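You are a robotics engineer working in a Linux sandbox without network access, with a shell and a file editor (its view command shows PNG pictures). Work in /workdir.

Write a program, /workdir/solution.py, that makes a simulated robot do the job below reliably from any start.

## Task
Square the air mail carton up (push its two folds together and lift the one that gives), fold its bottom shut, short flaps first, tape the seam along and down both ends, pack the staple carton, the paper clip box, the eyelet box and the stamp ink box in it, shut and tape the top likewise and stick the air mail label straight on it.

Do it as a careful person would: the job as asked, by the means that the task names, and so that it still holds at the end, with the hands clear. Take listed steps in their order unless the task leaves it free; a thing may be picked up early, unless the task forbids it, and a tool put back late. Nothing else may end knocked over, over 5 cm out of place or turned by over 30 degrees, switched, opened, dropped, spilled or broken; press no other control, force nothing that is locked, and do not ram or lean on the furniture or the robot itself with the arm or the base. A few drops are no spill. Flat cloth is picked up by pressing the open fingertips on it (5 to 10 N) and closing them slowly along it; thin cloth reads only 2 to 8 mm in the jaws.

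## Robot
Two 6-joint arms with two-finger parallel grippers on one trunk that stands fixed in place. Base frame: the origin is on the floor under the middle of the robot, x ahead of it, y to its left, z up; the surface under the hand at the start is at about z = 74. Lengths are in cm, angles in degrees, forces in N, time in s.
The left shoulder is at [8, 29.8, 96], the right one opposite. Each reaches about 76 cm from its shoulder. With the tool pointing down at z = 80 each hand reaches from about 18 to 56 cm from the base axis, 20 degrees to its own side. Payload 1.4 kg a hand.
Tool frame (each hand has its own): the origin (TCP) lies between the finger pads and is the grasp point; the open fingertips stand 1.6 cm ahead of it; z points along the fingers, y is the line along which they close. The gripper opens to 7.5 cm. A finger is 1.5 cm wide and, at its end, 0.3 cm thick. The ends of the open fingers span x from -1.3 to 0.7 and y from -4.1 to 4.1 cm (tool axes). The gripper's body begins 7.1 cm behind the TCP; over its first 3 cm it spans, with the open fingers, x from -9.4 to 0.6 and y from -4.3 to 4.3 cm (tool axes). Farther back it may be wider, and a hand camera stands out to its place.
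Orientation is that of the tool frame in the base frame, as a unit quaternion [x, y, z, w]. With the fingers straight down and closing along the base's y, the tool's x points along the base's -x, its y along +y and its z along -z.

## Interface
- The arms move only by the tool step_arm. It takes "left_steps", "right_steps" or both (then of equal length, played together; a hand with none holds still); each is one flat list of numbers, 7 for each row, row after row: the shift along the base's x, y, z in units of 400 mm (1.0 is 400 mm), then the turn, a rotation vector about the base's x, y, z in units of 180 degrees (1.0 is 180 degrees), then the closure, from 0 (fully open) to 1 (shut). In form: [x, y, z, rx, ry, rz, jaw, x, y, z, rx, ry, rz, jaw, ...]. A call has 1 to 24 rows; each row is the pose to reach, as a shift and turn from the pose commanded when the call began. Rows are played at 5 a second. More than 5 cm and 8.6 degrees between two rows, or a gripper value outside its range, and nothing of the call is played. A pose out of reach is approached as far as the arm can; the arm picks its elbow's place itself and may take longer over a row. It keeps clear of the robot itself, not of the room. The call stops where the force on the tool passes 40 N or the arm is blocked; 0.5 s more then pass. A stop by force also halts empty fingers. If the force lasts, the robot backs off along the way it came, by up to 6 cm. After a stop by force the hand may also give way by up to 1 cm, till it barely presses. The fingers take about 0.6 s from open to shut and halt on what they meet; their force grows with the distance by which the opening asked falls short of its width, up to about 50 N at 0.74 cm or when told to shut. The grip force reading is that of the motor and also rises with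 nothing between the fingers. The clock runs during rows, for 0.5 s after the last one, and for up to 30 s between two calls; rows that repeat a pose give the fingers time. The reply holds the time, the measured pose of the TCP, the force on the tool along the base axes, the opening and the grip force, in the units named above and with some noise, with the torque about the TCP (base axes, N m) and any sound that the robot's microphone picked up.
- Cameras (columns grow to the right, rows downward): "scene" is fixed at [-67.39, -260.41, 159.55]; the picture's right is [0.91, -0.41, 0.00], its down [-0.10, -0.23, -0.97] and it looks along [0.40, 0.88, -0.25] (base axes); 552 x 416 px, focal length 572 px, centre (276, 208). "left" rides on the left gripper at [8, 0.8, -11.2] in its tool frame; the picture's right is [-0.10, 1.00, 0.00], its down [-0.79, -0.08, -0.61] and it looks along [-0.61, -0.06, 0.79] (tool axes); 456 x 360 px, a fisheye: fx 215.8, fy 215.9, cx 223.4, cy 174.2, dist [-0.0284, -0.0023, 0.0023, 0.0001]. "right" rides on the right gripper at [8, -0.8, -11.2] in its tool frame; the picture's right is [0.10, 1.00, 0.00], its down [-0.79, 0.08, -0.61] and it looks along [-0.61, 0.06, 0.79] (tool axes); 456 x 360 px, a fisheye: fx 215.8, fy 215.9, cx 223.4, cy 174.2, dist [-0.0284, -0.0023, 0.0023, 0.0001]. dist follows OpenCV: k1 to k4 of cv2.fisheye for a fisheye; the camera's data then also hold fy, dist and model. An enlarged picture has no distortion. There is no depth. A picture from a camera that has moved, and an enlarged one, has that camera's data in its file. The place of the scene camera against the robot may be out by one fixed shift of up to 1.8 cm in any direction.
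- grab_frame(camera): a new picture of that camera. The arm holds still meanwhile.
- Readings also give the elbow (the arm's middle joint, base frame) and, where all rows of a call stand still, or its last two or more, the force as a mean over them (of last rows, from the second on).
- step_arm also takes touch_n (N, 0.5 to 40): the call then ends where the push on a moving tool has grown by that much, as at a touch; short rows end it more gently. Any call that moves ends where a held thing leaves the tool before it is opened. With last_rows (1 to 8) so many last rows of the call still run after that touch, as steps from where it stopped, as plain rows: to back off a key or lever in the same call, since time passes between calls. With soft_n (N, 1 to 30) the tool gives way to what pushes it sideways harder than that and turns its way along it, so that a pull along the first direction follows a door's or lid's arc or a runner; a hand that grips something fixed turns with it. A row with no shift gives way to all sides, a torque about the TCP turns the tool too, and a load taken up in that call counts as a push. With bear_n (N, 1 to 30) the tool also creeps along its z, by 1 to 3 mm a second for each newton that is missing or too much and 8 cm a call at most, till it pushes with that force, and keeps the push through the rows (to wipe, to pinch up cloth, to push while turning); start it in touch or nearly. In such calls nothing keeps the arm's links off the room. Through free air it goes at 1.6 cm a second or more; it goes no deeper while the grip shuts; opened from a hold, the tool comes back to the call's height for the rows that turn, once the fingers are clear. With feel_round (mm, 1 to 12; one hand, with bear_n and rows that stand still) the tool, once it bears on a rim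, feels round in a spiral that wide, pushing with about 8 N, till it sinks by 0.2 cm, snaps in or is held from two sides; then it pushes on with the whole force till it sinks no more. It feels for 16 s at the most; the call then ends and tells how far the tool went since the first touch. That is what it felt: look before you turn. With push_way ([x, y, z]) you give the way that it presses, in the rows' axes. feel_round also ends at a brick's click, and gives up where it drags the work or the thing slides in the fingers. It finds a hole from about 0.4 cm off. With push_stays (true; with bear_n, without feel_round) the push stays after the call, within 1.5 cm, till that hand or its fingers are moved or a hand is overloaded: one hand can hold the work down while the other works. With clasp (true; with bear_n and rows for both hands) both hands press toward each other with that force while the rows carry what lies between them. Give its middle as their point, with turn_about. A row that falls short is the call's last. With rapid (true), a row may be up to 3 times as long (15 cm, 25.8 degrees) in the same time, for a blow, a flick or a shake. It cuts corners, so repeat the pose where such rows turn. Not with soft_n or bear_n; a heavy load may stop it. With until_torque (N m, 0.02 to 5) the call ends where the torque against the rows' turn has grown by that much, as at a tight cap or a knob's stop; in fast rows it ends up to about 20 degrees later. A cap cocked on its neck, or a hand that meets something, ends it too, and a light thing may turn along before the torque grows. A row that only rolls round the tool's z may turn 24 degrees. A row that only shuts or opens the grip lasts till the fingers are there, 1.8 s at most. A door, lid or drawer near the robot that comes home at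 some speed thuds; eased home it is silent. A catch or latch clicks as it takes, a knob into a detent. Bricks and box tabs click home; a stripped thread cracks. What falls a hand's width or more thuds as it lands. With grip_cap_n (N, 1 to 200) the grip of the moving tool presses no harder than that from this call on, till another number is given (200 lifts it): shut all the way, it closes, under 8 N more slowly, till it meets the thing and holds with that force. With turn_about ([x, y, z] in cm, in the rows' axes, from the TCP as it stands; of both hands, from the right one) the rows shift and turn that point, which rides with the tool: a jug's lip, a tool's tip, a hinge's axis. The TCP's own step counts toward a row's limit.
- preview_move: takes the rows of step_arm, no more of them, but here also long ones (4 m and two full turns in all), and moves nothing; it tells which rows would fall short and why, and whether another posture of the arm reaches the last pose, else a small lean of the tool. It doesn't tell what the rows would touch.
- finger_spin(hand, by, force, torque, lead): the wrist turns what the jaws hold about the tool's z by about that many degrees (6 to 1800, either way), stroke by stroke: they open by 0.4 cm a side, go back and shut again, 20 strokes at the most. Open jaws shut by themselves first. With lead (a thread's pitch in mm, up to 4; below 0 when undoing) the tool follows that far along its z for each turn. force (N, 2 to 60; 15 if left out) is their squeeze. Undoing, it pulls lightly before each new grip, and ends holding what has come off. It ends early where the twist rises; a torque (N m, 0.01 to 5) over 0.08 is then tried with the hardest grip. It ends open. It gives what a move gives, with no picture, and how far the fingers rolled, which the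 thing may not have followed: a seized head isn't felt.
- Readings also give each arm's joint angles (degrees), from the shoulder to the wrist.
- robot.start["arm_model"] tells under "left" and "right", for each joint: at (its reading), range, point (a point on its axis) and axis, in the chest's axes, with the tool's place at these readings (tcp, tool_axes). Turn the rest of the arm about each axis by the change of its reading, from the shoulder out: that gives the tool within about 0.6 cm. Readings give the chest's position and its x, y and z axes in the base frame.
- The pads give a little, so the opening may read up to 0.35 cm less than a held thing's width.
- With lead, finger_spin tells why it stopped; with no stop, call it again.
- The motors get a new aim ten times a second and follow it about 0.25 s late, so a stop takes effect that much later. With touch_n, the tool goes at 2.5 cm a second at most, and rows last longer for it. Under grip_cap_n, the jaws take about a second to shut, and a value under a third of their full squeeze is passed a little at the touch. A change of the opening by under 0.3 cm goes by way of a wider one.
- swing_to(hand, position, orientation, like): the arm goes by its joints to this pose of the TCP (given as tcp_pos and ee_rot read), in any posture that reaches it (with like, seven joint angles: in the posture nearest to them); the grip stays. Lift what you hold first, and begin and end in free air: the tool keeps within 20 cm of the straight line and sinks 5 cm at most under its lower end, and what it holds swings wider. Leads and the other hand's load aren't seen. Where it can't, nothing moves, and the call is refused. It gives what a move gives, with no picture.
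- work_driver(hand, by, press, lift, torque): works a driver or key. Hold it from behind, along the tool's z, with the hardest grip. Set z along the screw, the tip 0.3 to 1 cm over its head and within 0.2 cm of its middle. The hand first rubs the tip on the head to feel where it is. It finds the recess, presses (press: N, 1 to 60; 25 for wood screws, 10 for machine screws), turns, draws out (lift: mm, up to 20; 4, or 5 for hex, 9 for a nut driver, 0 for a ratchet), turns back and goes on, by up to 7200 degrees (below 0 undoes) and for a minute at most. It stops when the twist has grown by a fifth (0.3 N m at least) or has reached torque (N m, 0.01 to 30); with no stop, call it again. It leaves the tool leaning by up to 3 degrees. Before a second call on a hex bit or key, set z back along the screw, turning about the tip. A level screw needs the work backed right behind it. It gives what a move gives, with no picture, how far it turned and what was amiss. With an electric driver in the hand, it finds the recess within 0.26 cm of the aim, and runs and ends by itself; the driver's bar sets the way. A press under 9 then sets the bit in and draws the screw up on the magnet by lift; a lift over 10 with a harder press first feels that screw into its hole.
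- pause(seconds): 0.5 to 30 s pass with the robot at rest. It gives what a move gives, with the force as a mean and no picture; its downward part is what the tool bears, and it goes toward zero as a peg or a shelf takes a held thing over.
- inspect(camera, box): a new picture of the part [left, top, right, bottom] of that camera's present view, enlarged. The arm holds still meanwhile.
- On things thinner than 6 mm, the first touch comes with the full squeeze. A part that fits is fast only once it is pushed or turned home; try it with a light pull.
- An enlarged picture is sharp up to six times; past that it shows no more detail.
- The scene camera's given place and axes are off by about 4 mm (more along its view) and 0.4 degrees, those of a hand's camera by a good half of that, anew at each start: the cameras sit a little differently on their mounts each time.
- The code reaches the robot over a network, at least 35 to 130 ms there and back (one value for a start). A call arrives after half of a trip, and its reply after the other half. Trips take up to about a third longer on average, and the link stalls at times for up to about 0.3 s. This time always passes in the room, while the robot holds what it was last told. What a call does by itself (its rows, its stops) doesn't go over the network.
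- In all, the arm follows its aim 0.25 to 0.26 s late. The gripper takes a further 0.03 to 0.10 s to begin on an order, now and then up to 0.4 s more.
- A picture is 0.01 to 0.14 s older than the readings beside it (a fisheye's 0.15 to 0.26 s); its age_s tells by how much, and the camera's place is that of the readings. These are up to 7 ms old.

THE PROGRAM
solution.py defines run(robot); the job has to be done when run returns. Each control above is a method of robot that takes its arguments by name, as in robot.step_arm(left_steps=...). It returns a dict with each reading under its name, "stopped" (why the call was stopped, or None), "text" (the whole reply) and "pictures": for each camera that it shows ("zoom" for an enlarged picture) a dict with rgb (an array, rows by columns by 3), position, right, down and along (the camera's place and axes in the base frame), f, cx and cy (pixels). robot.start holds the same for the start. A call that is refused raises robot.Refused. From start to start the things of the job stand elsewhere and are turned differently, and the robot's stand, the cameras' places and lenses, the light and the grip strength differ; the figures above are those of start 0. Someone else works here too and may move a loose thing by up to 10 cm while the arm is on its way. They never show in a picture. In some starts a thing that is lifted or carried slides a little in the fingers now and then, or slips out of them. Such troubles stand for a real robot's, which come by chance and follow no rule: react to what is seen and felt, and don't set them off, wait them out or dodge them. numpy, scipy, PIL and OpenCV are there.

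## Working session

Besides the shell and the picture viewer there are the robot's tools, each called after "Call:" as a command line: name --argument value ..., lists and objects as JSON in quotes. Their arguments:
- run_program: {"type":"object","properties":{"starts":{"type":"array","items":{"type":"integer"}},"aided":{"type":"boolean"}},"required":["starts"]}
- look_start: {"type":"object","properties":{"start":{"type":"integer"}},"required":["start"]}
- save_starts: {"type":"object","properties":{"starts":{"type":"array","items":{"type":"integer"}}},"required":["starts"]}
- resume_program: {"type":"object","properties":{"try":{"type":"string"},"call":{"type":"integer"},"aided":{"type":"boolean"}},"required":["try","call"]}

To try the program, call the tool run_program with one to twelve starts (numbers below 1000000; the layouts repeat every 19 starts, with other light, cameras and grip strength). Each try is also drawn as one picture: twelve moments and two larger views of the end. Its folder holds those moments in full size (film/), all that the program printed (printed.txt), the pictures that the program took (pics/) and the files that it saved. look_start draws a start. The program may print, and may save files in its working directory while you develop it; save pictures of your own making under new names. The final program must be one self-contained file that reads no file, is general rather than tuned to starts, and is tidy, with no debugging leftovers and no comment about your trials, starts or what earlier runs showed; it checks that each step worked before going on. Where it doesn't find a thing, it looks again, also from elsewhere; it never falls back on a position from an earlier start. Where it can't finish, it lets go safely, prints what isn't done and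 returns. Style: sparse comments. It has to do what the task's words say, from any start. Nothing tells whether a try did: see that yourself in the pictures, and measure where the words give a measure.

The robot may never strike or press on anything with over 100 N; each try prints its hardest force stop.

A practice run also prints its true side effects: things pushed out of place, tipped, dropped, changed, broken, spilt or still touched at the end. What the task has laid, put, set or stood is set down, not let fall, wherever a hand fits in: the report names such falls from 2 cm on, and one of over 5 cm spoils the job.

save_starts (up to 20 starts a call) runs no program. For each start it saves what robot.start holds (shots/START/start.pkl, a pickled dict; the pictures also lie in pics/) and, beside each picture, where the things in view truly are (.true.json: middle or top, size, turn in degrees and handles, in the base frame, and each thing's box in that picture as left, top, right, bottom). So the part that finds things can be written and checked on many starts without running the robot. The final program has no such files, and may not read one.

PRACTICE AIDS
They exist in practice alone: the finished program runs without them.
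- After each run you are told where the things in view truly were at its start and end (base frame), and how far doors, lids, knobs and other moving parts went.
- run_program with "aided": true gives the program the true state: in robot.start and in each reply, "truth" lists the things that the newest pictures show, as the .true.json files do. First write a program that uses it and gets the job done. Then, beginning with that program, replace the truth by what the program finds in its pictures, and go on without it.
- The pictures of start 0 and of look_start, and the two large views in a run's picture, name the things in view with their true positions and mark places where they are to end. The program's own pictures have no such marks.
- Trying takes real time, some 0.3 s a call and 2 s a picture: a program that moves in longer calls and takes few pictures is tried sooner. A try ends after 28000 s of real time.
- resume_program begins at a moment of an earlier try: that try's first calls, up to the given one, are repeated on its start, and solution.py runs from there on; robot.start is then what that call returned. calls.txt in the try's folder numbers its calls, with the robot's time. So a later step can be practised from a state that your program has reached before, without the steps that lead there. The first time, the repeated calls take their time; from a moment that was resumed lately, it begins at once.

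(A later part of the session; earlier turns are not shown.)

```bash
cd /workdir; grep -hE "FAILED|FINISHED" runs/055_*/log.txt; cut -c1-170 runs/055_start139/log.txt | grep -nE "eyelet|====|FAILED|heard|STOP|UNSURE" | head -60;  sed -n '/==== 7/,$p' runs/055_start139/log.txt | cut -c1-150
```

```text
FINISHED
FINISHED
FINISHED
FINISHED
FINISHED
FINISHED
FINISHED
FINISHED
FINISHED
FINISHED
FINISHED
FAILED Failed('the hands are held up on their way')
1:==== 0 find the things
18:[26] SEE eyelet box (28.5 34.9 74.0) hd 101  ERR(-0.2 0.4 -0.0)(0.0 -0.0 -1.3)
20:==== 1 make room
64:==== 2 square the carton up
88:==== 3 turn its bottom up
90:[101] SEE carton (35.2 6.5 81.4) hd 88 UNSURE 0.64/144 0.14/41 0.27/61 0.17/51 shape(89 0 -0 -0 1 -0 -2 -1 -2) ERR(-0.2 -0.1 0.1)(-0.1 0.0 -0.3)(-0 0 -0 -0 1 -0 -2 -1 -2)
101:==== 4 fold the bottom shut
121:==== 5 tape the bottom
147:   [165] heard: rip, rip
148:   [166] heard: rip
149:   [167] heard: rip, rip
154:   [171] heard: rip, rip, rip, rip
156:   [173] heard: rip, rip
158:   [174] heard: snap
186:==== 6 stand the carton on its bottom
204:==== 7 pack the boxes
239:[266] SEE eyelet box (28.5 34.6 74.0) hd 102  0.88/43 ERR(-0.2 0.1 -0.0)(-0.0 -0.0 -0.4)
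244:   [272] STOP stopped in row 14 (left hand): the held thing left the tool; the commanded pose is now the measured one
245:   [272] heard: thud
251:INSIDE eyelet box False ('(31.3 9.3 0.9)', 76.0, 0) (-6.4, -3.8)
254:INSIDE eyelet box False ('(31.3 9.3 0.9)', 76.0, 0) (-6.4, -3.8)
257:[289] SEE eyelet box (27.2 33.8 74.0) hd 82 seek2 0.68/25 0.26/10 0.47/17 0.49/18 0.34/13 0.40/14 0.49/18 0.54/20 ERR(-0.2 0.4 -0.0)(-0.0 -0.0 5.6)
260:[292] SEE eyelet box (27.2 33.7 74.0) hd 76  0.88/42 ERR(-0.2 0.3 -0.0)(-0.0 -0.0 -0.1)
262:[295] SEE eyelet box (27.3 33.8 74.0) hd -107 seek2 0.65/24 0.58/22 0.50/18 0.46/17 0.29/11 0.49/18 0.31/11 0.34/13 ERR(-0.1 0.4 -0.0)(0.0 0.0 -3.3)
265:[298] SEE eyelet box (27.2 33.6 74.0) hd -104  0.88/42 ERR(-0.2 0.2 -0.0)(0.0 0.0 -0.2)
273:[307] SEE eyelet box (20.2 26.7 74.0) hd -103 seek2 0.53/18 0.29/10 0.29/10 0.29/10 0.15/5 0.28/10 0.44/15 0.29/11 ERR(-0.3 0.3 -0.0)(0.0 0.0 0.8)
281:FAILED Failed('the hands are held up on their way')
==== 7 pack the boxes
[225] ~pack_box:3 | r (29.5 -31.8 99.5) e(-0.1 -0.1 -0.0) F(1 0 0) w0.0  bt=5 lb=90 lw=87
[226] ~take_box:5 | l (49.5 35.6 82.4) e(0.2 0.1 0.1) F(-2 -0 -0) w7.3  fb=90 lb=90 lw=87
[227] SEE staple carton (47.3 35.4 74.0) hd 7  0.81/44 ERR(0.1 0.6 0.0)(0.0 -0.0 -0.5)
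[228] take_up:4 | l (49.6 35.7 77.9) e(0.0 0.0 0.1) F(-2 -1 1) w7.3  fb=90 lb=90 lw=87
[229] take_up:4 | l (49.5 35.7 75.4) e(-0.1 0.1 0.1) F(0 1 -0) w7.3  fb=90 lb=90 lw=87
[230] take_up:5 | l (49.3 35.6 75.1) e(-0.3 0.0 -0.2) F(0 -0 0) w4.5  fb=90 lb=90 lw=87
[232] take_up:9 | l (49.3 35.8 81.9) e(-0.2 0.2 -0.4) F(-1 0 -3) w4.5  fb=90 lb=90 lw=87
[234] ~put_in:15 | l (35.8 1.9 95.5) e(-0.2 -0.2 -0.1) F(-1 3 -2) w4.5  bb=90 bt=5 fb=90 lw=87
[236] SEE carton (35.9 2.4 79.3) hd 88  0.83/175 shape(87 80 93 83 93 -5 0 5 3) ERR(-0.0 -0.0 0.0)(0.0 0.0 0.1)(-0 -11 3 -7 3 -1 -1 -0 1)
SITS staple carton True 0.80/45 (-0.0 -0.3 1.4)
[238] put_in:20 | l (34.9 2.0 80.9) e(-0.1 -0.1 -0.0) F(1 -1 -0) w4.5  bb=90 bt=5 fb=90 lb=90 lw=87 rb=90
[239] put_in:21 | l (34.9 1.9 76.0) e(0.1 -0.1 0.1) F(-1 1 -0) w4.5  bb=90 bt=5 fb=90 lb=90 lw=87 rb=90
[240] let_go:3 | l (35.0 1.8 75.9) e(0.2 -0.3 -0.0) F(-0 -0 -0) w4.5  bb=90 bt=5 fb=90 lb=90 lw=87 rb=90
[241] let_go:4 | l (34.9 1.8 75.9) e(0.2 -0.2 -0.0) F(-0 0 1) w5.2  bb=90 bt=5 fb=90 lb=90 lw=87 rb=90
[242] put_in:27 | l (36.1 2.1 95.2) e(0.0 0.0 -0.3) F(2 -2 0) w5.2  bb=90 bt=5 fb=90 lw=87
INSIDE staple carton True ('(1.6 0.9 1.6)', -93.0, 4) (2.3, 1.2)
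[244] ~pack_box:3 | r (29.4 -31.8 99.5) e(-0.2 -0.2 -0.1) F(1 1 0) w0.0  bb=90 bt=5 fb=90 lw=87
[245] ~take_box:5 | l (38.1 42.7 81.9) e(-0.1 -0.0 0.1) F(1 0 0) w7.5  bt=5 lb=90 lw=87 rb=90
[246] SEE paper clip box (38.0 42.9 74.0) hd 26  0.89/48 ERR(-0.3 0.5 0.0)(0.0 0.0 0.4)
[247] take_up:4 | l (38.4 43.1 77.2) e(0.2 0.1 -0.1) F(-1 -1 1) w7.5  bt=5 lb=90 lw=87 rb=90
[248] take_up:4 | l (38.2 43.1 74.7) e(-0.0 0.1 -0.1) F(0 -0 0) w7.5  bt=5 lb=90 lw=87 rb=90
[249] take_up:5 | l (38.1 43.1 74.6) e(-0.1 0.1 -0.2) F(-0 -0 2) w4.9  bt=5 lb=90 lw=87 rb=90
[251] take_up:9 | l (38.3 43.2 81.6) e(0.1 0.1 -0.2) F(-0 0 -2) w4.9  bt=5 lb=90 lw=87 rb=90
[253] ~put_in:15 | l (35.0 -4.3 95.4) e(-0.1 -0.1 0.2) F(-2 2 -1) w4.9  bb=90 bt=5 fb=90 rb=90
[255] SEE carton (35.7 2.5 79.3) hd 88  0.87/155 shape(86 78 93 85 93 -6 1 4 -5) ERR(-0.3 0.1 0.0)(-0.1 0.1 0.8)(-1 -12 4 -5 3 -2 -0 -1 -6)
SITS paper clip box True 0.80/37 (-0.1 -0.1 -0.4)
[257] put_in:20 | l (34.2 -4.5 81.4) e(0.0 -0.4 0.6) F(-0 1 2) w4.9  bb=90 bt=5 fb=90 lb=90 rb=90
[258] put_in:21 | l (33.8 -4.1 75.9) e(-0.1 -0.1 0.2) F(-0 0 1) w4.9  bb=90 bt=5 fb=90 lb=90 rb=90
[259] let_go:3 | l (33.7 -4.1 75.7) e(-0.1 -0.0 0.0) F(1 -0 3) w4.9  bb=90 bt=5 fb=90 lb=90 rb=90
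[260] let_go:4 | l (33.5 -4.2 75.8) e(-0.3 -0.1 0.1) F(-1 -0 2) w5.7  bb=90 bt=5 fb=90 lb=90 rb=90
[261] put_in:27 | l (34.8 -4.1 95.1) e(0.0 -0.0 -0.2) F(1 -1 -1) w5.7  bb=90 bt=5 fb=90 rb=90
INSIDE paper clip box True ('(-6.3 1.8 1.4)', 89.0, 0) (-6.0, 1.8)
[263] ~pack_box:3 | r (29.3 -31.9 99.5) e(-0.3 -0.2 -0.1) F(1 -0 0) w0.0  bb=90 bt=5 fb=90 rb=90
[265] ~take_box:5 | l (28.2 35.1 81.9) e(-0.2 -0.1 -0.2) F(-1 0 -0) w6.8  bb=90 bt=5 lb=90 lw=87
[266] SEE eyelet box (28.5 34.6 74.0) hd 102  0.88/43 ERR(-0.2 0.1 -0.0)(-0.0 -0.0 -0.4)
[267] take_up:4 | l (28.3 34.9 77.7) e(-0.2 0.1 0.1) F(0 0 1) w6.8  bb=90 bt=5 lb=90 lw=87
[268] take_up:4 | l (28.3 34.9 75.0) e(-0.2 0.0 -0.1) F(1 0 1) w6.8  bb=90 fb=90 lb=90 lw=87
[269] take_up:5 | l (28.3 34.9 75.0) e(-0.2 0.0 -0.1) F(0 0 1) w3.9  bb=90 fb=90 lb=90 lw=87
[271] take_up:9 | l (28.4 34.9 82.4) e(-0.1 0.0 0.3) F(1 1 -2) w3.9  bb=90 bt=5 lb=90 lw=87
   [272] STOP stopped in row 14 (left hand): the held thing left the tool; the commanded pose is now the measured one
   [272] heard: thud
[273] ~put_in:15 | l (29.9 34.1 92.9) e(0.0 0.0 0.0) F(0 0 1) w0.0  bt=5 lb=90 lw=87
[275] ~put_in:15 | l (37.3 -5.0 95.7) e(0.5 -0.5 -0.1) F(1 -1 0) w0.0  bb=90 bt=5 fb=90 rb=90
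[277] SEE carton (35.9 2.1 79.3) hd 89  0.92/168 shape(88 79 93 84 93 -7 0 5 -5) ERR(-0.3 0.2 0.0)(-0.1 0.1 0.4)(0 -11 4 -6 3 -3 -1 0 -3)
[278] let_go:3 | l (37.1 -4.7 95.4) e(0.2 -0.2 -0.3) F(2 -2 1) w0.0  bb=90 bt=5 fb=90 rb=90
[279] let_go:4 | l (37.0 -4.8 95.4) e(0.1 -0.2 -0.4) F(-0 -0 -0) w4.8  bb=90 bt=5 fb=90 rb=90
INSIDE eyelet box False ('(31.3 9.3 0.9)', 76.0, 0) (-6.4, -3.8)
[281] ~put_in:30 | l (36.1 3.8 96.2) e(0.2 -0.1 -0.3) F(-2 2 -1) w0.0  bb=90 bt=5 lb=90 lw=87
[283] regain:6 | l (36.0 3.7 96.3) e(0.1 -0.1 -0.2) F(0 -0 0) w0.0  bb=90 bt=5 lb=90 lw=87
INSIDE eyelet box False ('(31.3 9.3 0.9)', 76.0, 0) (-6.4, -3.8)
[285] ~spy_seek:3 | l (29.5 31.3 99.7) e(-0.1 -0.4 0.2) F(2 -1 1) w0.0 | r (29.6 -31.7 99.5) e(0.0 0.0 0.0) F(-0 -0 -0) w0.0  bt=5 lb=90 lw=87
[287] regain:6 | r (29.6 -31.6 99.6) e(0.0 0.1 0.0) F(0 -1 1) w0.0  bt=5 lb=90 lw=87
[289] SEE eyelet box (27.2 33.8 74.0) hd 82 seek2 0.68/25 0.26/10 0.47/17 0.49/18 0.34/13 0.40/14 0.49/18 0.54/20 ERR(-0.2 0.4 -0.0)(-0.0 -0.0 5.6)
[290] ~pack_box:3 | r (29.7 -31.6 99.6) e(0.0 0.1 0.0) F(-0 -0 0) w0.0  bt=5 lb=90 lw=87 rb=90
[291] ~take_box:5 | l (27.1 33.8 82.0) e(-0.1 -0.2 -0.0) F(0 1 1) w6.8  bb=90 bt=5 fb=90 lb=90 lw=87
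[292] SEE eyelet box (27.2 33.7 74.0) hd 76  0.88/42 ERR(-0.2 0.3 -0.0)(-0.0 -0.0 -0.1)
[293] ~spy_seek:3 | l (29.6 31.5 99.3) e(0.0 -0.2 -0.2) F(0 0 -2) w0.0 | r (29.7 -31.6 99.6) e(0.0 0.1 0.0) F(0 -0 -0) w0.0  bt=5 lb=90 lw=87 rb=90
[295] SEE eyelet box (27.3 33.8 74.0) hd -107 seek2 0.65/24 0.58/22 0.50/18 0.46/17 0.29/11 0.49/18 0.31/11 0.34/13 ERR(-0.1 0.4 -0.0)(0.0 0.0 -3.3)
[296] ~pack_box:3 | r (29.7 -31.6 99.6) e(0.0 0.1 0.0) F(-0 -1 -0) w0.0  bt=5 lb=90 lw=87 rb=90
[297] ~take_box:5 | l (27.4 33.7 81.9) e(0.1 -0.3 -0.2) F(-0 -0 1) w6.8  bb=90 bt=5 fb=90 lb=90 lw=87
[298] SEE eyelet box (27.2 33.6 74.0) hd -104  0.88/42 ERR(-0.2 0.2 -0.0)(0.0 0.0 -0.2)
[299] take_up:4 | l (27.6 33.5 77.6) e(0.3 -0.3 0.0) F(-0 0 0) w6.8  bb=90 bt=5 fb=90 lb=90 lw=87
[300] take_up:4 | l (27.2 33.6 75.1) e(-0.0 -0.3 0.0) F(0 -0 2) w6.8  bb=90 bt=5 fb=90 lb=90 lw=87
[301] take_up:5 | l (27.1 33.6 75.0) e(-0.2 -0.2 -0.1) F(-0 -0 1) w0.0  bb=90 bt=5 fb=90 lb=90 lw=87
[302] let_go:3 | l (27.1 33.6 75.1) e(-0.2 -0.2 -0.0) F(-1 1 0) w0.0  bb=90 bt=5 fb=90 lb=90 lw=87
[303] let_go:4 | l (27.2 33.6 75.1) e(-0.1 -0.2 -0.0) F(-0 0 0) w6.8  bb=90 bt=5 fb=90 lb=90 lw=87
[304] take_up:16 | l (27.4 33.7 82.1) e(0.1 -0.2 -0.0) F(-0 -1 -1) w6.8  bb=90 bt=5 fb=90 lb=90 lw=87
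[305] ~spy_seek:3 | l (29.6 31.7 99.5) e(-0.0 0.0 -0.0) F(-0 -1 -1) w0.0 | r (29.7 -31.6 99.6) e(0.1 0.1 0.0) F(0 -1 0) w0.0  bt=5 lb=90 lw=87 rb=90
[307] SEE eyelet box (20.2 26.7 74.0) hd -103 seek2 0.53/18 0.29/10 0.29/10 0.29/10 0.15/5 0.28/10 0.44/15 0.29/11 ERR(-0.3 0.3 -0.0)(0.0 0.0 0.8)
[308] ~pack_box:3 | r (29.7 -31.6 99.6) e(0.1 0.1 0.0) F(-0 -0 -0) w0.0  bt=5 lb=90 lw=87 rb=90
   [309] left hand out of reach, approached as far as the arm can: row 10 (row 10: the arm would meet the robot's body; short by 0.4 cm and 3.0 degree
[310] ~drag_box:11 | l (22.2 22.8 83.4) e(0.0 0.0 0.0) F(1 0 0) w2.5  bb=90 bt=5 fb=90 lb=90 lw=87
   [311] left hand out of reach, approached as far as the arm can: row 1 (row 1: the arm would meet the robot's body; short by 1.1 cm and 7.0 degrees)
[312] ~drag_box:11 | l (22.3 22.8 83.5) e(0.0 0.0 0.0) F(1 0 1) w2.5  bb=90 bt=5 fb=90 lb=90 lw=87
   [314] left hand out of reach, approached as far as the arm can: row 12 (row 12: the arm would meet the robot's body; short by 0.5 cm and 1.0 degree
[315] ~drag_box:11 | l (26.1 21.3 89.3) e(0.0 0.0 0.0) F(-0 -0 0) w2.5  bb=90 bt=5 fb=90 lb=90 lw=87
FAILED Failed('the hands are held up on their way')
```

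```bash
cd /workdir && cat src/j_pack.py src/f_carry.py src/e_bench.py
```

```text
# ---------------------------------------------------------------- packing

def floor_of(carton):
    return rim_of(carton).shifted(-9.8 * Z)


def in_carton(bench, name, views):
    """Whether the box's colour shows over a good part of its size inside the carton."""
    colour, (length, width, height) = BOXES[name]
    points = floor_of(bench.things["carton"]) @ lattice(np.arange(-10, 10.1, 0.5), np.arange(-6.5, 6.6, 0.5), (height,))
    return max(0.25 * np.sum(view.shows(points) * view.read(view.masks[colour], view.pixels(points)[None])[0])
               for view in views) > 0.2 * length * width


def over_carton(bench):
    return tip(floor_of(bench.things["carton"]) @ (2, 0, 22), rot(Y, -20) @ down(-90, -4))


def sits_well(bench, name, grip):
    """Whether the held box is seen to lie in the fingers as it was gripped."""
    thing = bench.carried[name]
    held = Thing(lambda s: thing.at(Pose((s[0], 0, s[1]), rot(Y, s[2])) @ grip.inv()).boxes(), thing.colours, 0.5, (0, 0, 0))
    fit = Fit([held.at(bench.arms.pose("left"))], [(0,) * 6 + (0.6, 0.4, 6)], bench.views(["left"], hiding=()), FROM_AFAR[2:])
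    return fit.sure and np.all(np.abs(fit.thing.shape) < (0.8, 0.9, 10))


def put_in(bench, name, grip, wary):
    """Lowers the held box into its slot, lets it go and says whether it is then seen in the carton."""
    arms, (x, y, tilt, *_) = bench.arms, SLOTS[name]
    width, same_grip = bench.carried[name].shape[1], box_grips(bench.carried[name], *SLOTS[name][3:])[0]

    def at(up, lean=0.0, aside=0.0):
        share = np.interp(up, (1, 5, 12), (1, 0.8, 0.4))
        place = vec(x, share * y, up + abs(np.sin(np.radians(tilt))) * width / 2) + aside * np.sign((x, y, 0))
        pose = floor_of(bench.things["carton"]) @ Pose(place, rot(X, share * tilt) @ rot(Z, 180)) @ same_grip
        return pose.turned(Y, -np.interp(up, (8, 19.5), (0, lean)))

    def shaft():
        lean = max((0, 8, 16, 24, 32), key=lambda lean: min(margin("left", at(19.5, lean)), margin("left", at(14, lean)), 20))
        return [at(up, lean) for up in (19.5, 15, 12, 8, 5)]

    steady = bench.hover("carton", lambda: {"left": shaft()[0]}, None, LOOSE)
    if holds(bench, "left", width):
        if not steady or wary and not sits_well(bench, name, grip):
            put_aside(bench, name, grip)
            return False
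        arms.go("left", shaft(), speed=8)
        arms.go("left", [at(1), at(0)], speed=3.5, hold=1)
        if arms.pose("left").p[2] > at(1.4).p[2]:
            arms.go("left", [at(4.5), at(4.5, 0, 1), at(1, 0, 1), at(0, 0, 0.5)], speed=3.5, hold=1)
    let_go(bench, "left", width + 0.7)
    thing = bench.carried.pop(name)
    if arms.tip("left")[2] < TABLE + 19:
        arms.go("left", [at(1)] + shaft()[::-1], speed=9, hold=1)
    if in_carton(bench, name, bench.views(["left"])):
        return True
    bench.room.travel(left=over_carton(bench), opening=0, hold=1)
    if in_carton(bench, name, bench.views(["left"])):
        return True
    bench.things[name] = thing
    bench.seek(name)
    return False


def pack_box(bench, name):
    for attempt in range(7):
        herd(bench, slack=1.5)
        bench.room.travel(right=stance("right", *LOOKOUTS[0]))
        stage_box(bench, name, lambda thing: packing_grip(bench, name, thing)[1])
        if (grip := take_box(bench, name, packing_grip)) and put_in(bench, name, grip, attempt < 3):
            return
    raise Failed(f"the {name} could not be packed")


def pack_boxes(bench):
    for name in SLOTS:
        pack_box(bench, name)


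# ---------------------------------------------------------------- carrying the tape gun and the boxes

GUN_BALLS = np.vstack([beads((-28, 3.15, 0), (-17, 3.15, 0), 1.5, 5), beads((-4, 2, 0), (-0.5, 0.3, 0), 2.4, 2),
                       [(*(ROLL + 3.1 * flat(a)), 2.6) for a in range(0, 360, 45)]])
GUN_MIDDLE, GUN_WEIGHT, HANDLE = vec(-12, 4.5, 0), 4.5, 2.2
FORWARD = [Pose((-22.6, 3.15, height), down(0, lean)) for lean, height in ((0, -0.5), (-8, 0.3), (10, -0.7))]
BACKWARD = Pose((-19.4, 3.15, -0.7), down(180))
HANDY = vec(36, 30, TABLE)

# In the carton: the box's place along and across the seam and its tilt; the hand's lean and its place along the box.
SLOTS = {"staple carton": (2.3, 1.2, 1, -1, 2.3), "paper clip box": (-6.0, 1.8, 8.5, 31, 0.2),
         "eyelet box": (-6.4, -3.8, -19, 34, 0.2), "stamp ink box": (1.4, -4.2, -18, -5, 0.9)}


def way_up(pose, balls, rise):
    """From the table up into the air, out from under the robot's beam first where that is needed."""
    out = max(0, 17.5 - (placed(pose, balls) @ (1, 0, 0, -1)).min()) * X
    return [pose.shifted(by) for by in ([0.3 * Z, out + 0.3 * Z] if out[0] else []) + [out + rise * Z]]


def holds(bench, hand, width):
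    return abs(bench.arms.width(hand) - width) < 1


def take_up(bench, hand, name, grip, balls, weight, rise, width, **squeeze):
    """Grips the thing under the hand and lifts it; says whether it has come along."""
    arms, at = bench.arms, bench.things[name].pose @ grip
    wide, balls = arms.opening[hand], placed(grip.inv(), balls)
    if not (arms.go(hand, at.shifted(2.5 * Z), speed=14) or arms.go(hand, at, speed=4, hold=1)):
        arms.grip(hand, 0, **squeeze)
        if holds(bench, hand, width):
            bench.room.held[hand], arms.load[hand] = balls, (weight[0] * Z, grip.inv() @ weight[1])
            arms.wait(0.5)
            stopped = arms.go(hand, way_up(at, balls, rise), speed=9)
            if holds(bench, hand, width):
                if not stopped:
                    bench.carried[name], bench.grips[hand] = bench.things.pop(name), grip
                    return True
                arms.go(hand, at, speed=8)
    let_go(bench, hand, wide)
    arms.go(hand, at.shifted(rise * Z))
    return False


def let_go(bench, hand, opening):
    arms = bench.arms
    bench.room.held[hand], arms.load[hand], arms.point[hand] = NOTHING, (np.zeros(3), TIP), TIP
    arms.go(hand, arms.want[hand])
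    arms.grip(hand, opening, grip_cap_n=200)


def set_down(bench, hand, name, pose, grip, rise, width, opening):
    """Carries the held thing to the pose and leaves it there; says whether it stayed in the hand so long."""
    arms, end = bench.arms, pose @ grip
    *low, high = way_up(end, bench.room.held[hand], rise)
    bench.room.travel(**{hand: high}, speed=15, spin=30)
    kept = holds(bench, hand, width)
    if kept:
        arms.go(hand, (low[-1] if low else end).shifted(2 * Z), speed=12)
        arms.go(hand, low[::-1] + [end], speed=4, hold=1)
    let_go(bench, hand, opening)
    if kept:
        arms.shift(hand, rise * Z)
    bench.things[name] = bench.carried.pop(name).at(pose)
    return kept


def gun_grip(bench, grips, poses):
    """The easiest of the grips for the gun at all these poses."""
    return bench.room.easiest("right", grips, lambda grip: [(pose @ grip).shifted(z * Z) for pose in poses for z in (0, 10)],
                              but=("gun", "carton", "table"), opening=5.5, enough=2.2)


def take_gun(bench, grips, goals=()):
    """Picks the gun up; returns the grip, or None if it has been moved or has not come along."""
    def grip():
        return gun_grip(bench, grips, [bench.things["gun"].pose, *goals])[0]

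    if bench.hover("gun", lambda: {"right": (bench.things["gun"].pose @ grip()).shifted(10 * Z)}, 5.5):
        chosen, bench.gun_home = grip(), bench.gun_home or bench.things["gun"].pose
        if take_up(bench, "right", "gun", chosen, GUN_BALLS, (GUN_WEIGHT, GUN_MIDDLE), 11, HANDLE):
            return chosen
    return None


def lay_gun(bench, goal, grip):
    """Sets the held gun down and says whether it is then seen to lie at the goal."""
    if not (set_down(bench, "right", "gun", goal, grip, 11, HANDLE, 5.5) and bench.see("gun", bench.views(["right"]))):
        bench.seek("gun")
    return goal.near(bench.things["gun"].pose, 2.5, 10)


def move_gun(bench, goal):
    """Takes the gun to the goal, by way of its parking place where no grip serves both ends."""
    grips = FORWARD + [BACKWARD]
    for _ in range(7):
        pose = bench.things["gun"].pose
        stop = goal if pose.near(bench.gun_park, 3, 12) or gun_grip(bench, grips, [pose, goal])[1] > 0.3 else bench.gun_park
        if (grip := take_gun(bench, grips, [stop])) and lay_gun(bench, stop, grip) and stop is goal:
            return
    raise Failed("the tape gun could not be moved")


def draw_gun(bench):
    """Picks the gun up the way round that taping needs."""
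    for _ in range(5):
        pose = bench.things["gun"].pose
        if not pose.near(bench.gun_park, 3, 12) and gun_grip(bench, [BACKWARD], [pose])[1] < 1:
            move_gun(bench, bench.gun_park)
        if take_gun(bench, [BACKWARD]):
            return
    raise Failed("the tape gun could not be picked up")


def parking_place(bench):
    """A place aside for the gun, turned so far that it can be gripped from either end."""
    best, lane = (None, -np.inf), work_room(bench, "right")
    obstacles = bench.room.obstacles(("gun", "carton", "table"))
    places = lattice(np.arange(bench.near + 6, 50, 2), np.arange(-30, bench.right_end + 8, -2), range(25, 75, 6))
    costs = 0.02 * np.linalg.norm(places[:, :2] - (36, -38), axis=1)
    for (x, y, yaw), cost in zip(places[np.argsort(costs)], np.sort(costs)):
        pose = Pose((x, y, GUN_HEIGHT), rot(Z, yaw)) @ Pose(-ROLL)
        balls = placed(pose, GUN_BALLS)
        score = min(clear_of(balls, obstacles), apart(balls, lane) + 0.5, margin("right", pose @ BACKWARD) / 8, 2.5)
        if "carton" in bench.things:
            score = min(score, clear_of(balls, bench.things["carton"].boxes()))
        if score - cost > best[1]:
            score = min(score, gun_grip(bench, [BACKWARD], [pose])[1], gun_grip(bench, FORWARD[:1], [pose])[1])
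            best = max(best, (pose, score - cost), key=lambda pair: pair[1])
    return best[0]


def box_opening(thing):
    return min(OPEN, thing.shape[1] + 2.8)


def box_grips(thing, lean, along, skew=0, tilt=0):
    """A grip across the box from either end."""
    height = max(thing.shape[2] - 1.7, 0.8) + 0.06 * abs(tilt)
    return [Pose(R=rot(Z, end)) @ tip(vec(along, 0, height), down(skew, lean) @ rot(X, tilt)) for end in (0, 180)]


def easiest_grip(bench, name, thing, grips):
    low = (name, "table") + ("carton",) * int(bench.things["carton"].shape[0] < 45)
    return bench.room.easiest("left", grips, lambda grip: [(thing.pose @ grip).shifted(z * Z) for z in (0.3, 7)],
                              but=low, opening=box_opening(thing), enough=1.8)


def packing_grip(bench, name, thing):
    return easiest_grip(bench, name, thing, box_grips(thing, *SLOTS[name][3:]))


def any_grip(bench, name, thing):
    """The most upright grip that has room, and that room."""
    slants = itertools.product((0, 15, -15, 30, 40, 48), (0, 15, -15), (0, 8, -8))
    return easiest_grip(bench, name, thing, [
        grip for lean, skew, tilt in sorted(slants, key=lambda slant: np.abs(slant) @ (1, 1.5, 4))
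        for grip in box_grips(thing, lean, (1.9 - thing.shape[0] / 2) * (lean > 30), skew, tilt)])


def take_box(bench, name, choose):
    """Picks the box up with the grip that is chosen for it; returns that grip, or None if the box has not come along."""
    def grip():
        return choose(bench, name, bench.things[name])

    if not (bench.hover(name, lambda: {"left": (bench.things[name].pose @ grip()[0]).shifted(7 * Z)},
                        box_opening(bench.things[name])) and lies_flat(bench.things[name])):
        return None
    (chosen, ease), (length, width, height) = grip(), bench.things[name].shape
    balls = beads((-length / 3, 0, height / 2), (length / 3, 0, height / 2), width / 2, 3)
    if ease > 0.3 and take_up(bench, "left", name, chosen, balls, (1.0, height / 2 * Z), 7, width, grip_cap_n=25):
        return chosen
    bench.seek(name)
    return None


def hooking(bench, name):
    """Where the fingertips catch behind a far box, and where they pull it."""
    thing = bench.things[name]
    pull = unit(HANDY - thing.pose.p)
    behind = np.min(thing.shape[:2] / 2 / (np.abs(pull @ thing.pose.R)[:2] + 1e-6)) + 0.6
    return thing.pose.p + (thing.shape[2] - 0.6) * Z - behind * pull, 10 * pull


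def tipping(bench, name):
    """Where the fingertips press on a box that stands on edge, and where they pull it over."""
    pose, height = bench.things[name].pose, bench.things[name].shape[2]
    obstacles = bench.room.obstacles((name, "table"))
    pull = max((pose.R[:, 1], -pose.R[:, 1]), key=lambda pull: pull @ unit(HANDY - pose.p)
               + min(clear_of(beads(pose.p + 4 * pull, pose.p + (height + 1) * pull, 2, 2), obstacles), 3))
    return pose.p + height * Z + 0.3 * pull, height * (0.9 * pull - 0.3 * Z)


def drag_box(bench, name, way, opening):
    arms = bench.arms

    def stroke():
        top, pull = way(bench, name)
        points = [top + 6 * Z, top, top + pull]
        leans = [facing("left", heading(top - (6, 30, 0)), pitch, 0, roll)
                 for roll in (0, 70, -70) for pitch in (75, 60, 50, 42)[opening > 0:]]
        R = bench.room.easiest("left", leans, lambda R: [tip(p, R) for p in points], (name,), opening, 2)[0]
        return [tip(p, R) for p in points]

    if not bench.hover(name, lambda: {"left": stroke()[0]}, opening):
        return
    (_, top, end), thing = stroke(), bench.things[name]
    pull = (end.p - top.p) * (1, 1, 0)
    if not arms.go("left", [top, (top, -2.5 * Z)], speed=6, hold=1):
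        arms.go("left", (end, 2 * unit(pull) - 2 * Z), speed=5)
    arms.go("left", [arms.want["left"].shifted(-0.7 * unit(pull)), arms.want["left"].shifted(7 * Z - unit(pull))])
    bench.things[name] = thing.sides[0].at(thing.pose.shifted(0.9 * pull))
    if not bench.see(name, bench.views(["left"]), yaws=range(0, 180, 15)):
        bench.seek(name)


def readiness(bench, name, thing):
    """Over 1 where the box is out of the carton's way and can be gripped as it is to be packed."""
    return min(thing.pose.p[1] - 27, clear_of(work_room(bench, "left"), thing.boxes()), packing_grip(bench, name, thing)[1])


def free_spot(bench, name, grip):
    thing, best = bench.carried[name], (None, -np.inf)
    others = [bench.things[other].pose.p for other in BOXES if other in bench.things] + [vec(0, 0, 0)]
    spots = lattice(np.arange(max(bench.near + 5, 27), 56, 2), np.arange(31, bench.left_end - 6, 2), (TABLE,))
    costs = 0.3 * np.maximum(11 - cdist(spots, others).min(axis=1), 0) + 0.01 * np.linalg.norm(spots - (46, 34, TABLE), axis=1)
    for spot, cost in zip(spots[np.argsort(costs)], np.sort(costs)):
        if 1.8 - cost > best[1]:
            there = thing.at(Pose(spot, rot(Z, heading(spot - (6, 30, 0)) - heading(grip.R[:, 1]) + 90)))
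            score = min(readiness(bench, name, there), easiest_grip(bench, name, there, [grip])[1], 1.8)
            best = max(best, (there.pose, score - cost), key=lambda pair: pair[1])
    return best[0]


def put_aside(bench, name, grip):
    thing = bench.carried[name]
    if not (set_down(bench, "left", name, free_spot(bench, name, grip), grip, 7, thing.shape[1], box_opening(thing))
            and bench.see(name, bench.views(["left"]))):
        bench.seek(name)


def stage_box(bench, name, ready):
    """Moves the box till it lies so that ready() gives over 1 for it."""
    for _ in range(8):
        thing = bench.things[name]
        if not lies_flat(thing):
            drag_box(bench, name, tipping, 0)
        elif ready(thing) > 1:
            return
        elif any_grip(bench, name, thing)[1] < 1:
            drag_box(bench, name, hooking, 2.5)
        elif grip := take_box(bench, name, any_grip):
            put_aside(bench, name, grip)
    raise Failed(f"the {name} could not be brought within reach")


def choose_spots(bench):
    """Draws the places for opening the carton and for working on it away from the label feeder as far as need be."""
    feeder, far = np.concatenate([bench.room.fixed["feeder"], bench.things["label"].boxes()]), bench.spot[0]

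    def tried(place):
        y, flat_x, flat_y = place
        bench.spot, bench.flat_spot = vec(far, y, TABLE), vec(flat_x, flat_y, TABLE)
        rooms = [min(clear_of(balls, feeder), 2.7) for balls in np.split(work_room(bench, "right"), 5)]
        return sum(rooms) - 0.3 * y + 0.15 * flat_x - 0.05 * flat_y

    tried(max(lattice((2, 3, 4), [x for x in far - np.arange(4) if x == far or x >= bench.near + 13], range(-2, 4)), key=tried))


def make_room(bench):
    choose_spots(bench)
    bench.room.travel(**HOME)
    bench.gun_park = parking_place(bench)
    move_gun(bench, bench.gun_park)
    bench.room.travel(right=HOME["right"])
    for name in sorted(BOXES, key=lambda name: bench.things[name].pose.p[0]):
        stage_box(bench, name, lambda thing: readiness(bench, name, thing))


# ---------------------------------------------------------------- keeping track of the things

SURVEY = ((28, 36, 102, 0, 80), (38, 34, 107, 0, 60), (31, 20, 104, -52, 68), (37, 33, 90, -1, 50, 48, 12),
          (41, 16, 89, -3, 86, -7, 105), (40, 14, 90, 16, 35, 12, 81), (36, 18, 87, -23, 101, 19, -103),
          (34, 15, 98, -5, 26, 41, -96))
LOOKOUTS = ((29, 32, 101, -27, 72), (28, 36, 102, 0, 80), (38, 34, 107, 0, 60), (27, 22, 105, -45, 62))
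LYING = np.column_stack([Y, Z, X])
ON_TABLE = (3, 3, 0, 0, 0, 10)
GUN_HEIGHT, LABEL_HEIGHT = TABLE + 2.9, TABLE + 7.5


def mottle(views, points):
    """How much the colour changes along a row of points."""
    total = 0.0
    for view in views:
        red, _, blue = view.read(view.rgb, view.pixels(points)[None])[0].T
        total += np.abs(np.diff((red - blue)[view.shows(points)])).sum()
    return total


class Bench:
    """The arms, the eyes and what is known of the table."""

    def __init__(self, robot):
        self.arms = Arms(robot)
        self.room, self.eyes = Room(self.arms), Eyes(self.arms)
        self.things, self.carried, self.grips = self.room.things, {}, {}
        self.near = self.left_end = self.right_end = self.spot = self.flat_spot = self.gun_home = self.gun_park = None

    def views(self, hands=HANDS, hiding=HANDS):
        held = np.vstack([NOTHING] + [placed(self.arms.pose(h), self.room.held[h]) for h in hiding])
        return [self.eyes.view(h, held) for h in hands]

    def look_from(self, place, hands=HANDS):
        hands = [h for h in hands if not len(self.room.held[h])]
        self.room.travel(**{h: stance(h, *place) for h in hands}, opening=0, hold=1)
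        return self.views(hands)

    def survey(self):
        """Finds the things and, from how they look out of many postures, the arms' flaws."""
        wanted = {"gun": (GUN.at(Pose((50, -20, GUN_HEIGHT))), range(-180, 180, 12)),
                  "label": (LABEL.at(Pose((55, -25, LABEL_HEIGHT))), range(-80, 81, 10)),
                  "poster": (POSTER.at(Pose((60, 0, TABLE))), range(-30, 31, 10)),
                  **{name: (small_box(name).at(Pose((45, 20, TABLE))), range(0, 180, 20)) for name in BOXES}}
        for places in (SURVEY, LOOKOUTS[::-1] + SURVEY[3:], SURVEY):
            views = [view for place in places for view in self.look_from(place)]
            carton = find(FLAT_CARTON.at(Pose((42, 14, TABLE + 7.38), LYING)), ON_TABLE, views[:6], 40, range(-90, 90, 10),
                          step=2.5, doubt=np.diag(np.tile((0.6, 0.6, 0.6, 2, 2, 2), 6) ** 2)).thing
            carton = self.eyes.calibrate([carton], [ON_TABLE], views, (40, 30, 20, 14, 9, 6)).thing
            views = [self.eyes.righted(view) for view in views]
            bottom, top = (mottle(views, carton.pose @ lattice(np.linspace(-23, 9, 80), (-6.2,), (z,))) for z in (-4.3, 4.3))
            if top > bottom:
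                carton = carton.at(carton.pose.turned(Z, 180, carton.pose @ (-7, 0, 0)))
            found = {"carton": carton}
            for name, (thing, yaws) in wanted.items():
                found[name] = find(thing, ON_TABLE, views[:8], 55, yaws).thing
            fit = self.eyes.calibrate(list(found.values()), [ON_TABLE] * len(found), views, (12, 9, 6, 4, 3))
            if fit.sure:
                self.things.update(zip(found, fit.things))
                return self.map_table([self.eyes.righted(view) for view in views[:8]])
        raise Failed("not all things were found")

    def map_table(self, views):
        xs, ys = np.arange(8.0, 50), np.arange(-85.0, 86)
        rows = [lattice((x,), ys, (TABLE,)) for x in xs]
        seen = np.array([np.max([v.shows(row) * v.read(v.masks["table"], v.pixels(row)[None])[0] for v in views], axis=0)
                         for row in rows])
        first = np.argmax(seen[:, np.abs(ys) < 55].mean(axis=1) > 0.45)
        ends = ys[seen[first + 3:first + 15].mean(axis=0) > 0.5]
        self.near, self.right_end, self.left_end = xs[first], ends[0], ends[-1]
        self.room.fixed = {"table": [box((self.near + 37, 0, TABLE - 2), (76, 180, 4))],
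                           "walls": [box((self.near + 76, 0, 100), (2, 180, 80)), box((50, self.left_end + 1, 100), (120, 2, 80))],
                           "feeder": FEEDER.at(self.things["label"].pose).boxes(),
                           "stand": POSTER_STAND.at(self.things["poster"].pose).boxes()}
        foot = self.things["poster"].pose @ lattice((0,), np.linspace(-21, 21, 43), (0,))
        far = foot[np.abs(foot[:, 1]) < 13, 0].min(initial=99)
        self.spot = vec(min(max(42, self.near + 13), far - 14.5), 2, TABLE)

    def see(self, name, views, spread=ON_TABLE, radius=13, yaws=range(-45, 46, 15)):
        """Whether the views show the thing where it should be or round about; notes its place."""
        fit = locate(self.things[name], spread, views, radius, yaws)
        if fit.sure:
            self.things[name] = fit.thing
        return fit.sure

    def seek(self, name, spread=ON_TABLE, others=()):
        """Looks for the thing, as it should be or in one of these other states, from one lookout after the other."""
        views, states = [], [self.things[name], *others]
        for place in LOOKOUTS:
            views += self.look_from(place)
            for reach in [(13, range(-45, 46, 15)), (55, range(-180, 180, 15))][:1 + (place != LOOKOUTS[0])]:
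                fit = max((locate(state, spread, views, *reach) for state in states), key=lambda fit: fit.share)
                if fit.sure:
                    self.things[name] = fit.thing
                    return views
        raise Failed(f"the {name} is not to be seen")

    def hover(self, name, plan, opening, spread=ON_TABLE):
        """Takes the hands to the poses that plan() gives for the thing; says whether it is still where it was."""
        before, goals = self.things[name], plan()
        self.room.travel(**goals, opening=opening, hold=1)
        views = self.views(HANDS if name == "carton" else goals)
        if not (self.see(name, views, spread) and before.pose.near(self.things[name].pose, 1.5, 5)):
            self.seek(name, spread)
        if not before.pose.near(self.things[name].pose, 2.5, 8):
            return False
        goals = plan()
        if not all(goal.near(self.arms.want[h], 2.5, 10) for h, goal in goals.items()):
            self.room.travel(**goals, opening=opening)
        return True

    def follow(self, name, plan, opening, spread=ON_TABLE):
        """Hovers over the thing, wherever it has been moved to."""
        if not any(self.hover(name, plan, opening, spread) for _ in range(4)):
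            raise Failed(f"the {name} does not stay where it is seen")

    def both(self, path, **options):
        return self.arms.move(**{h: path(h) for h in HANDS}, **options)
```

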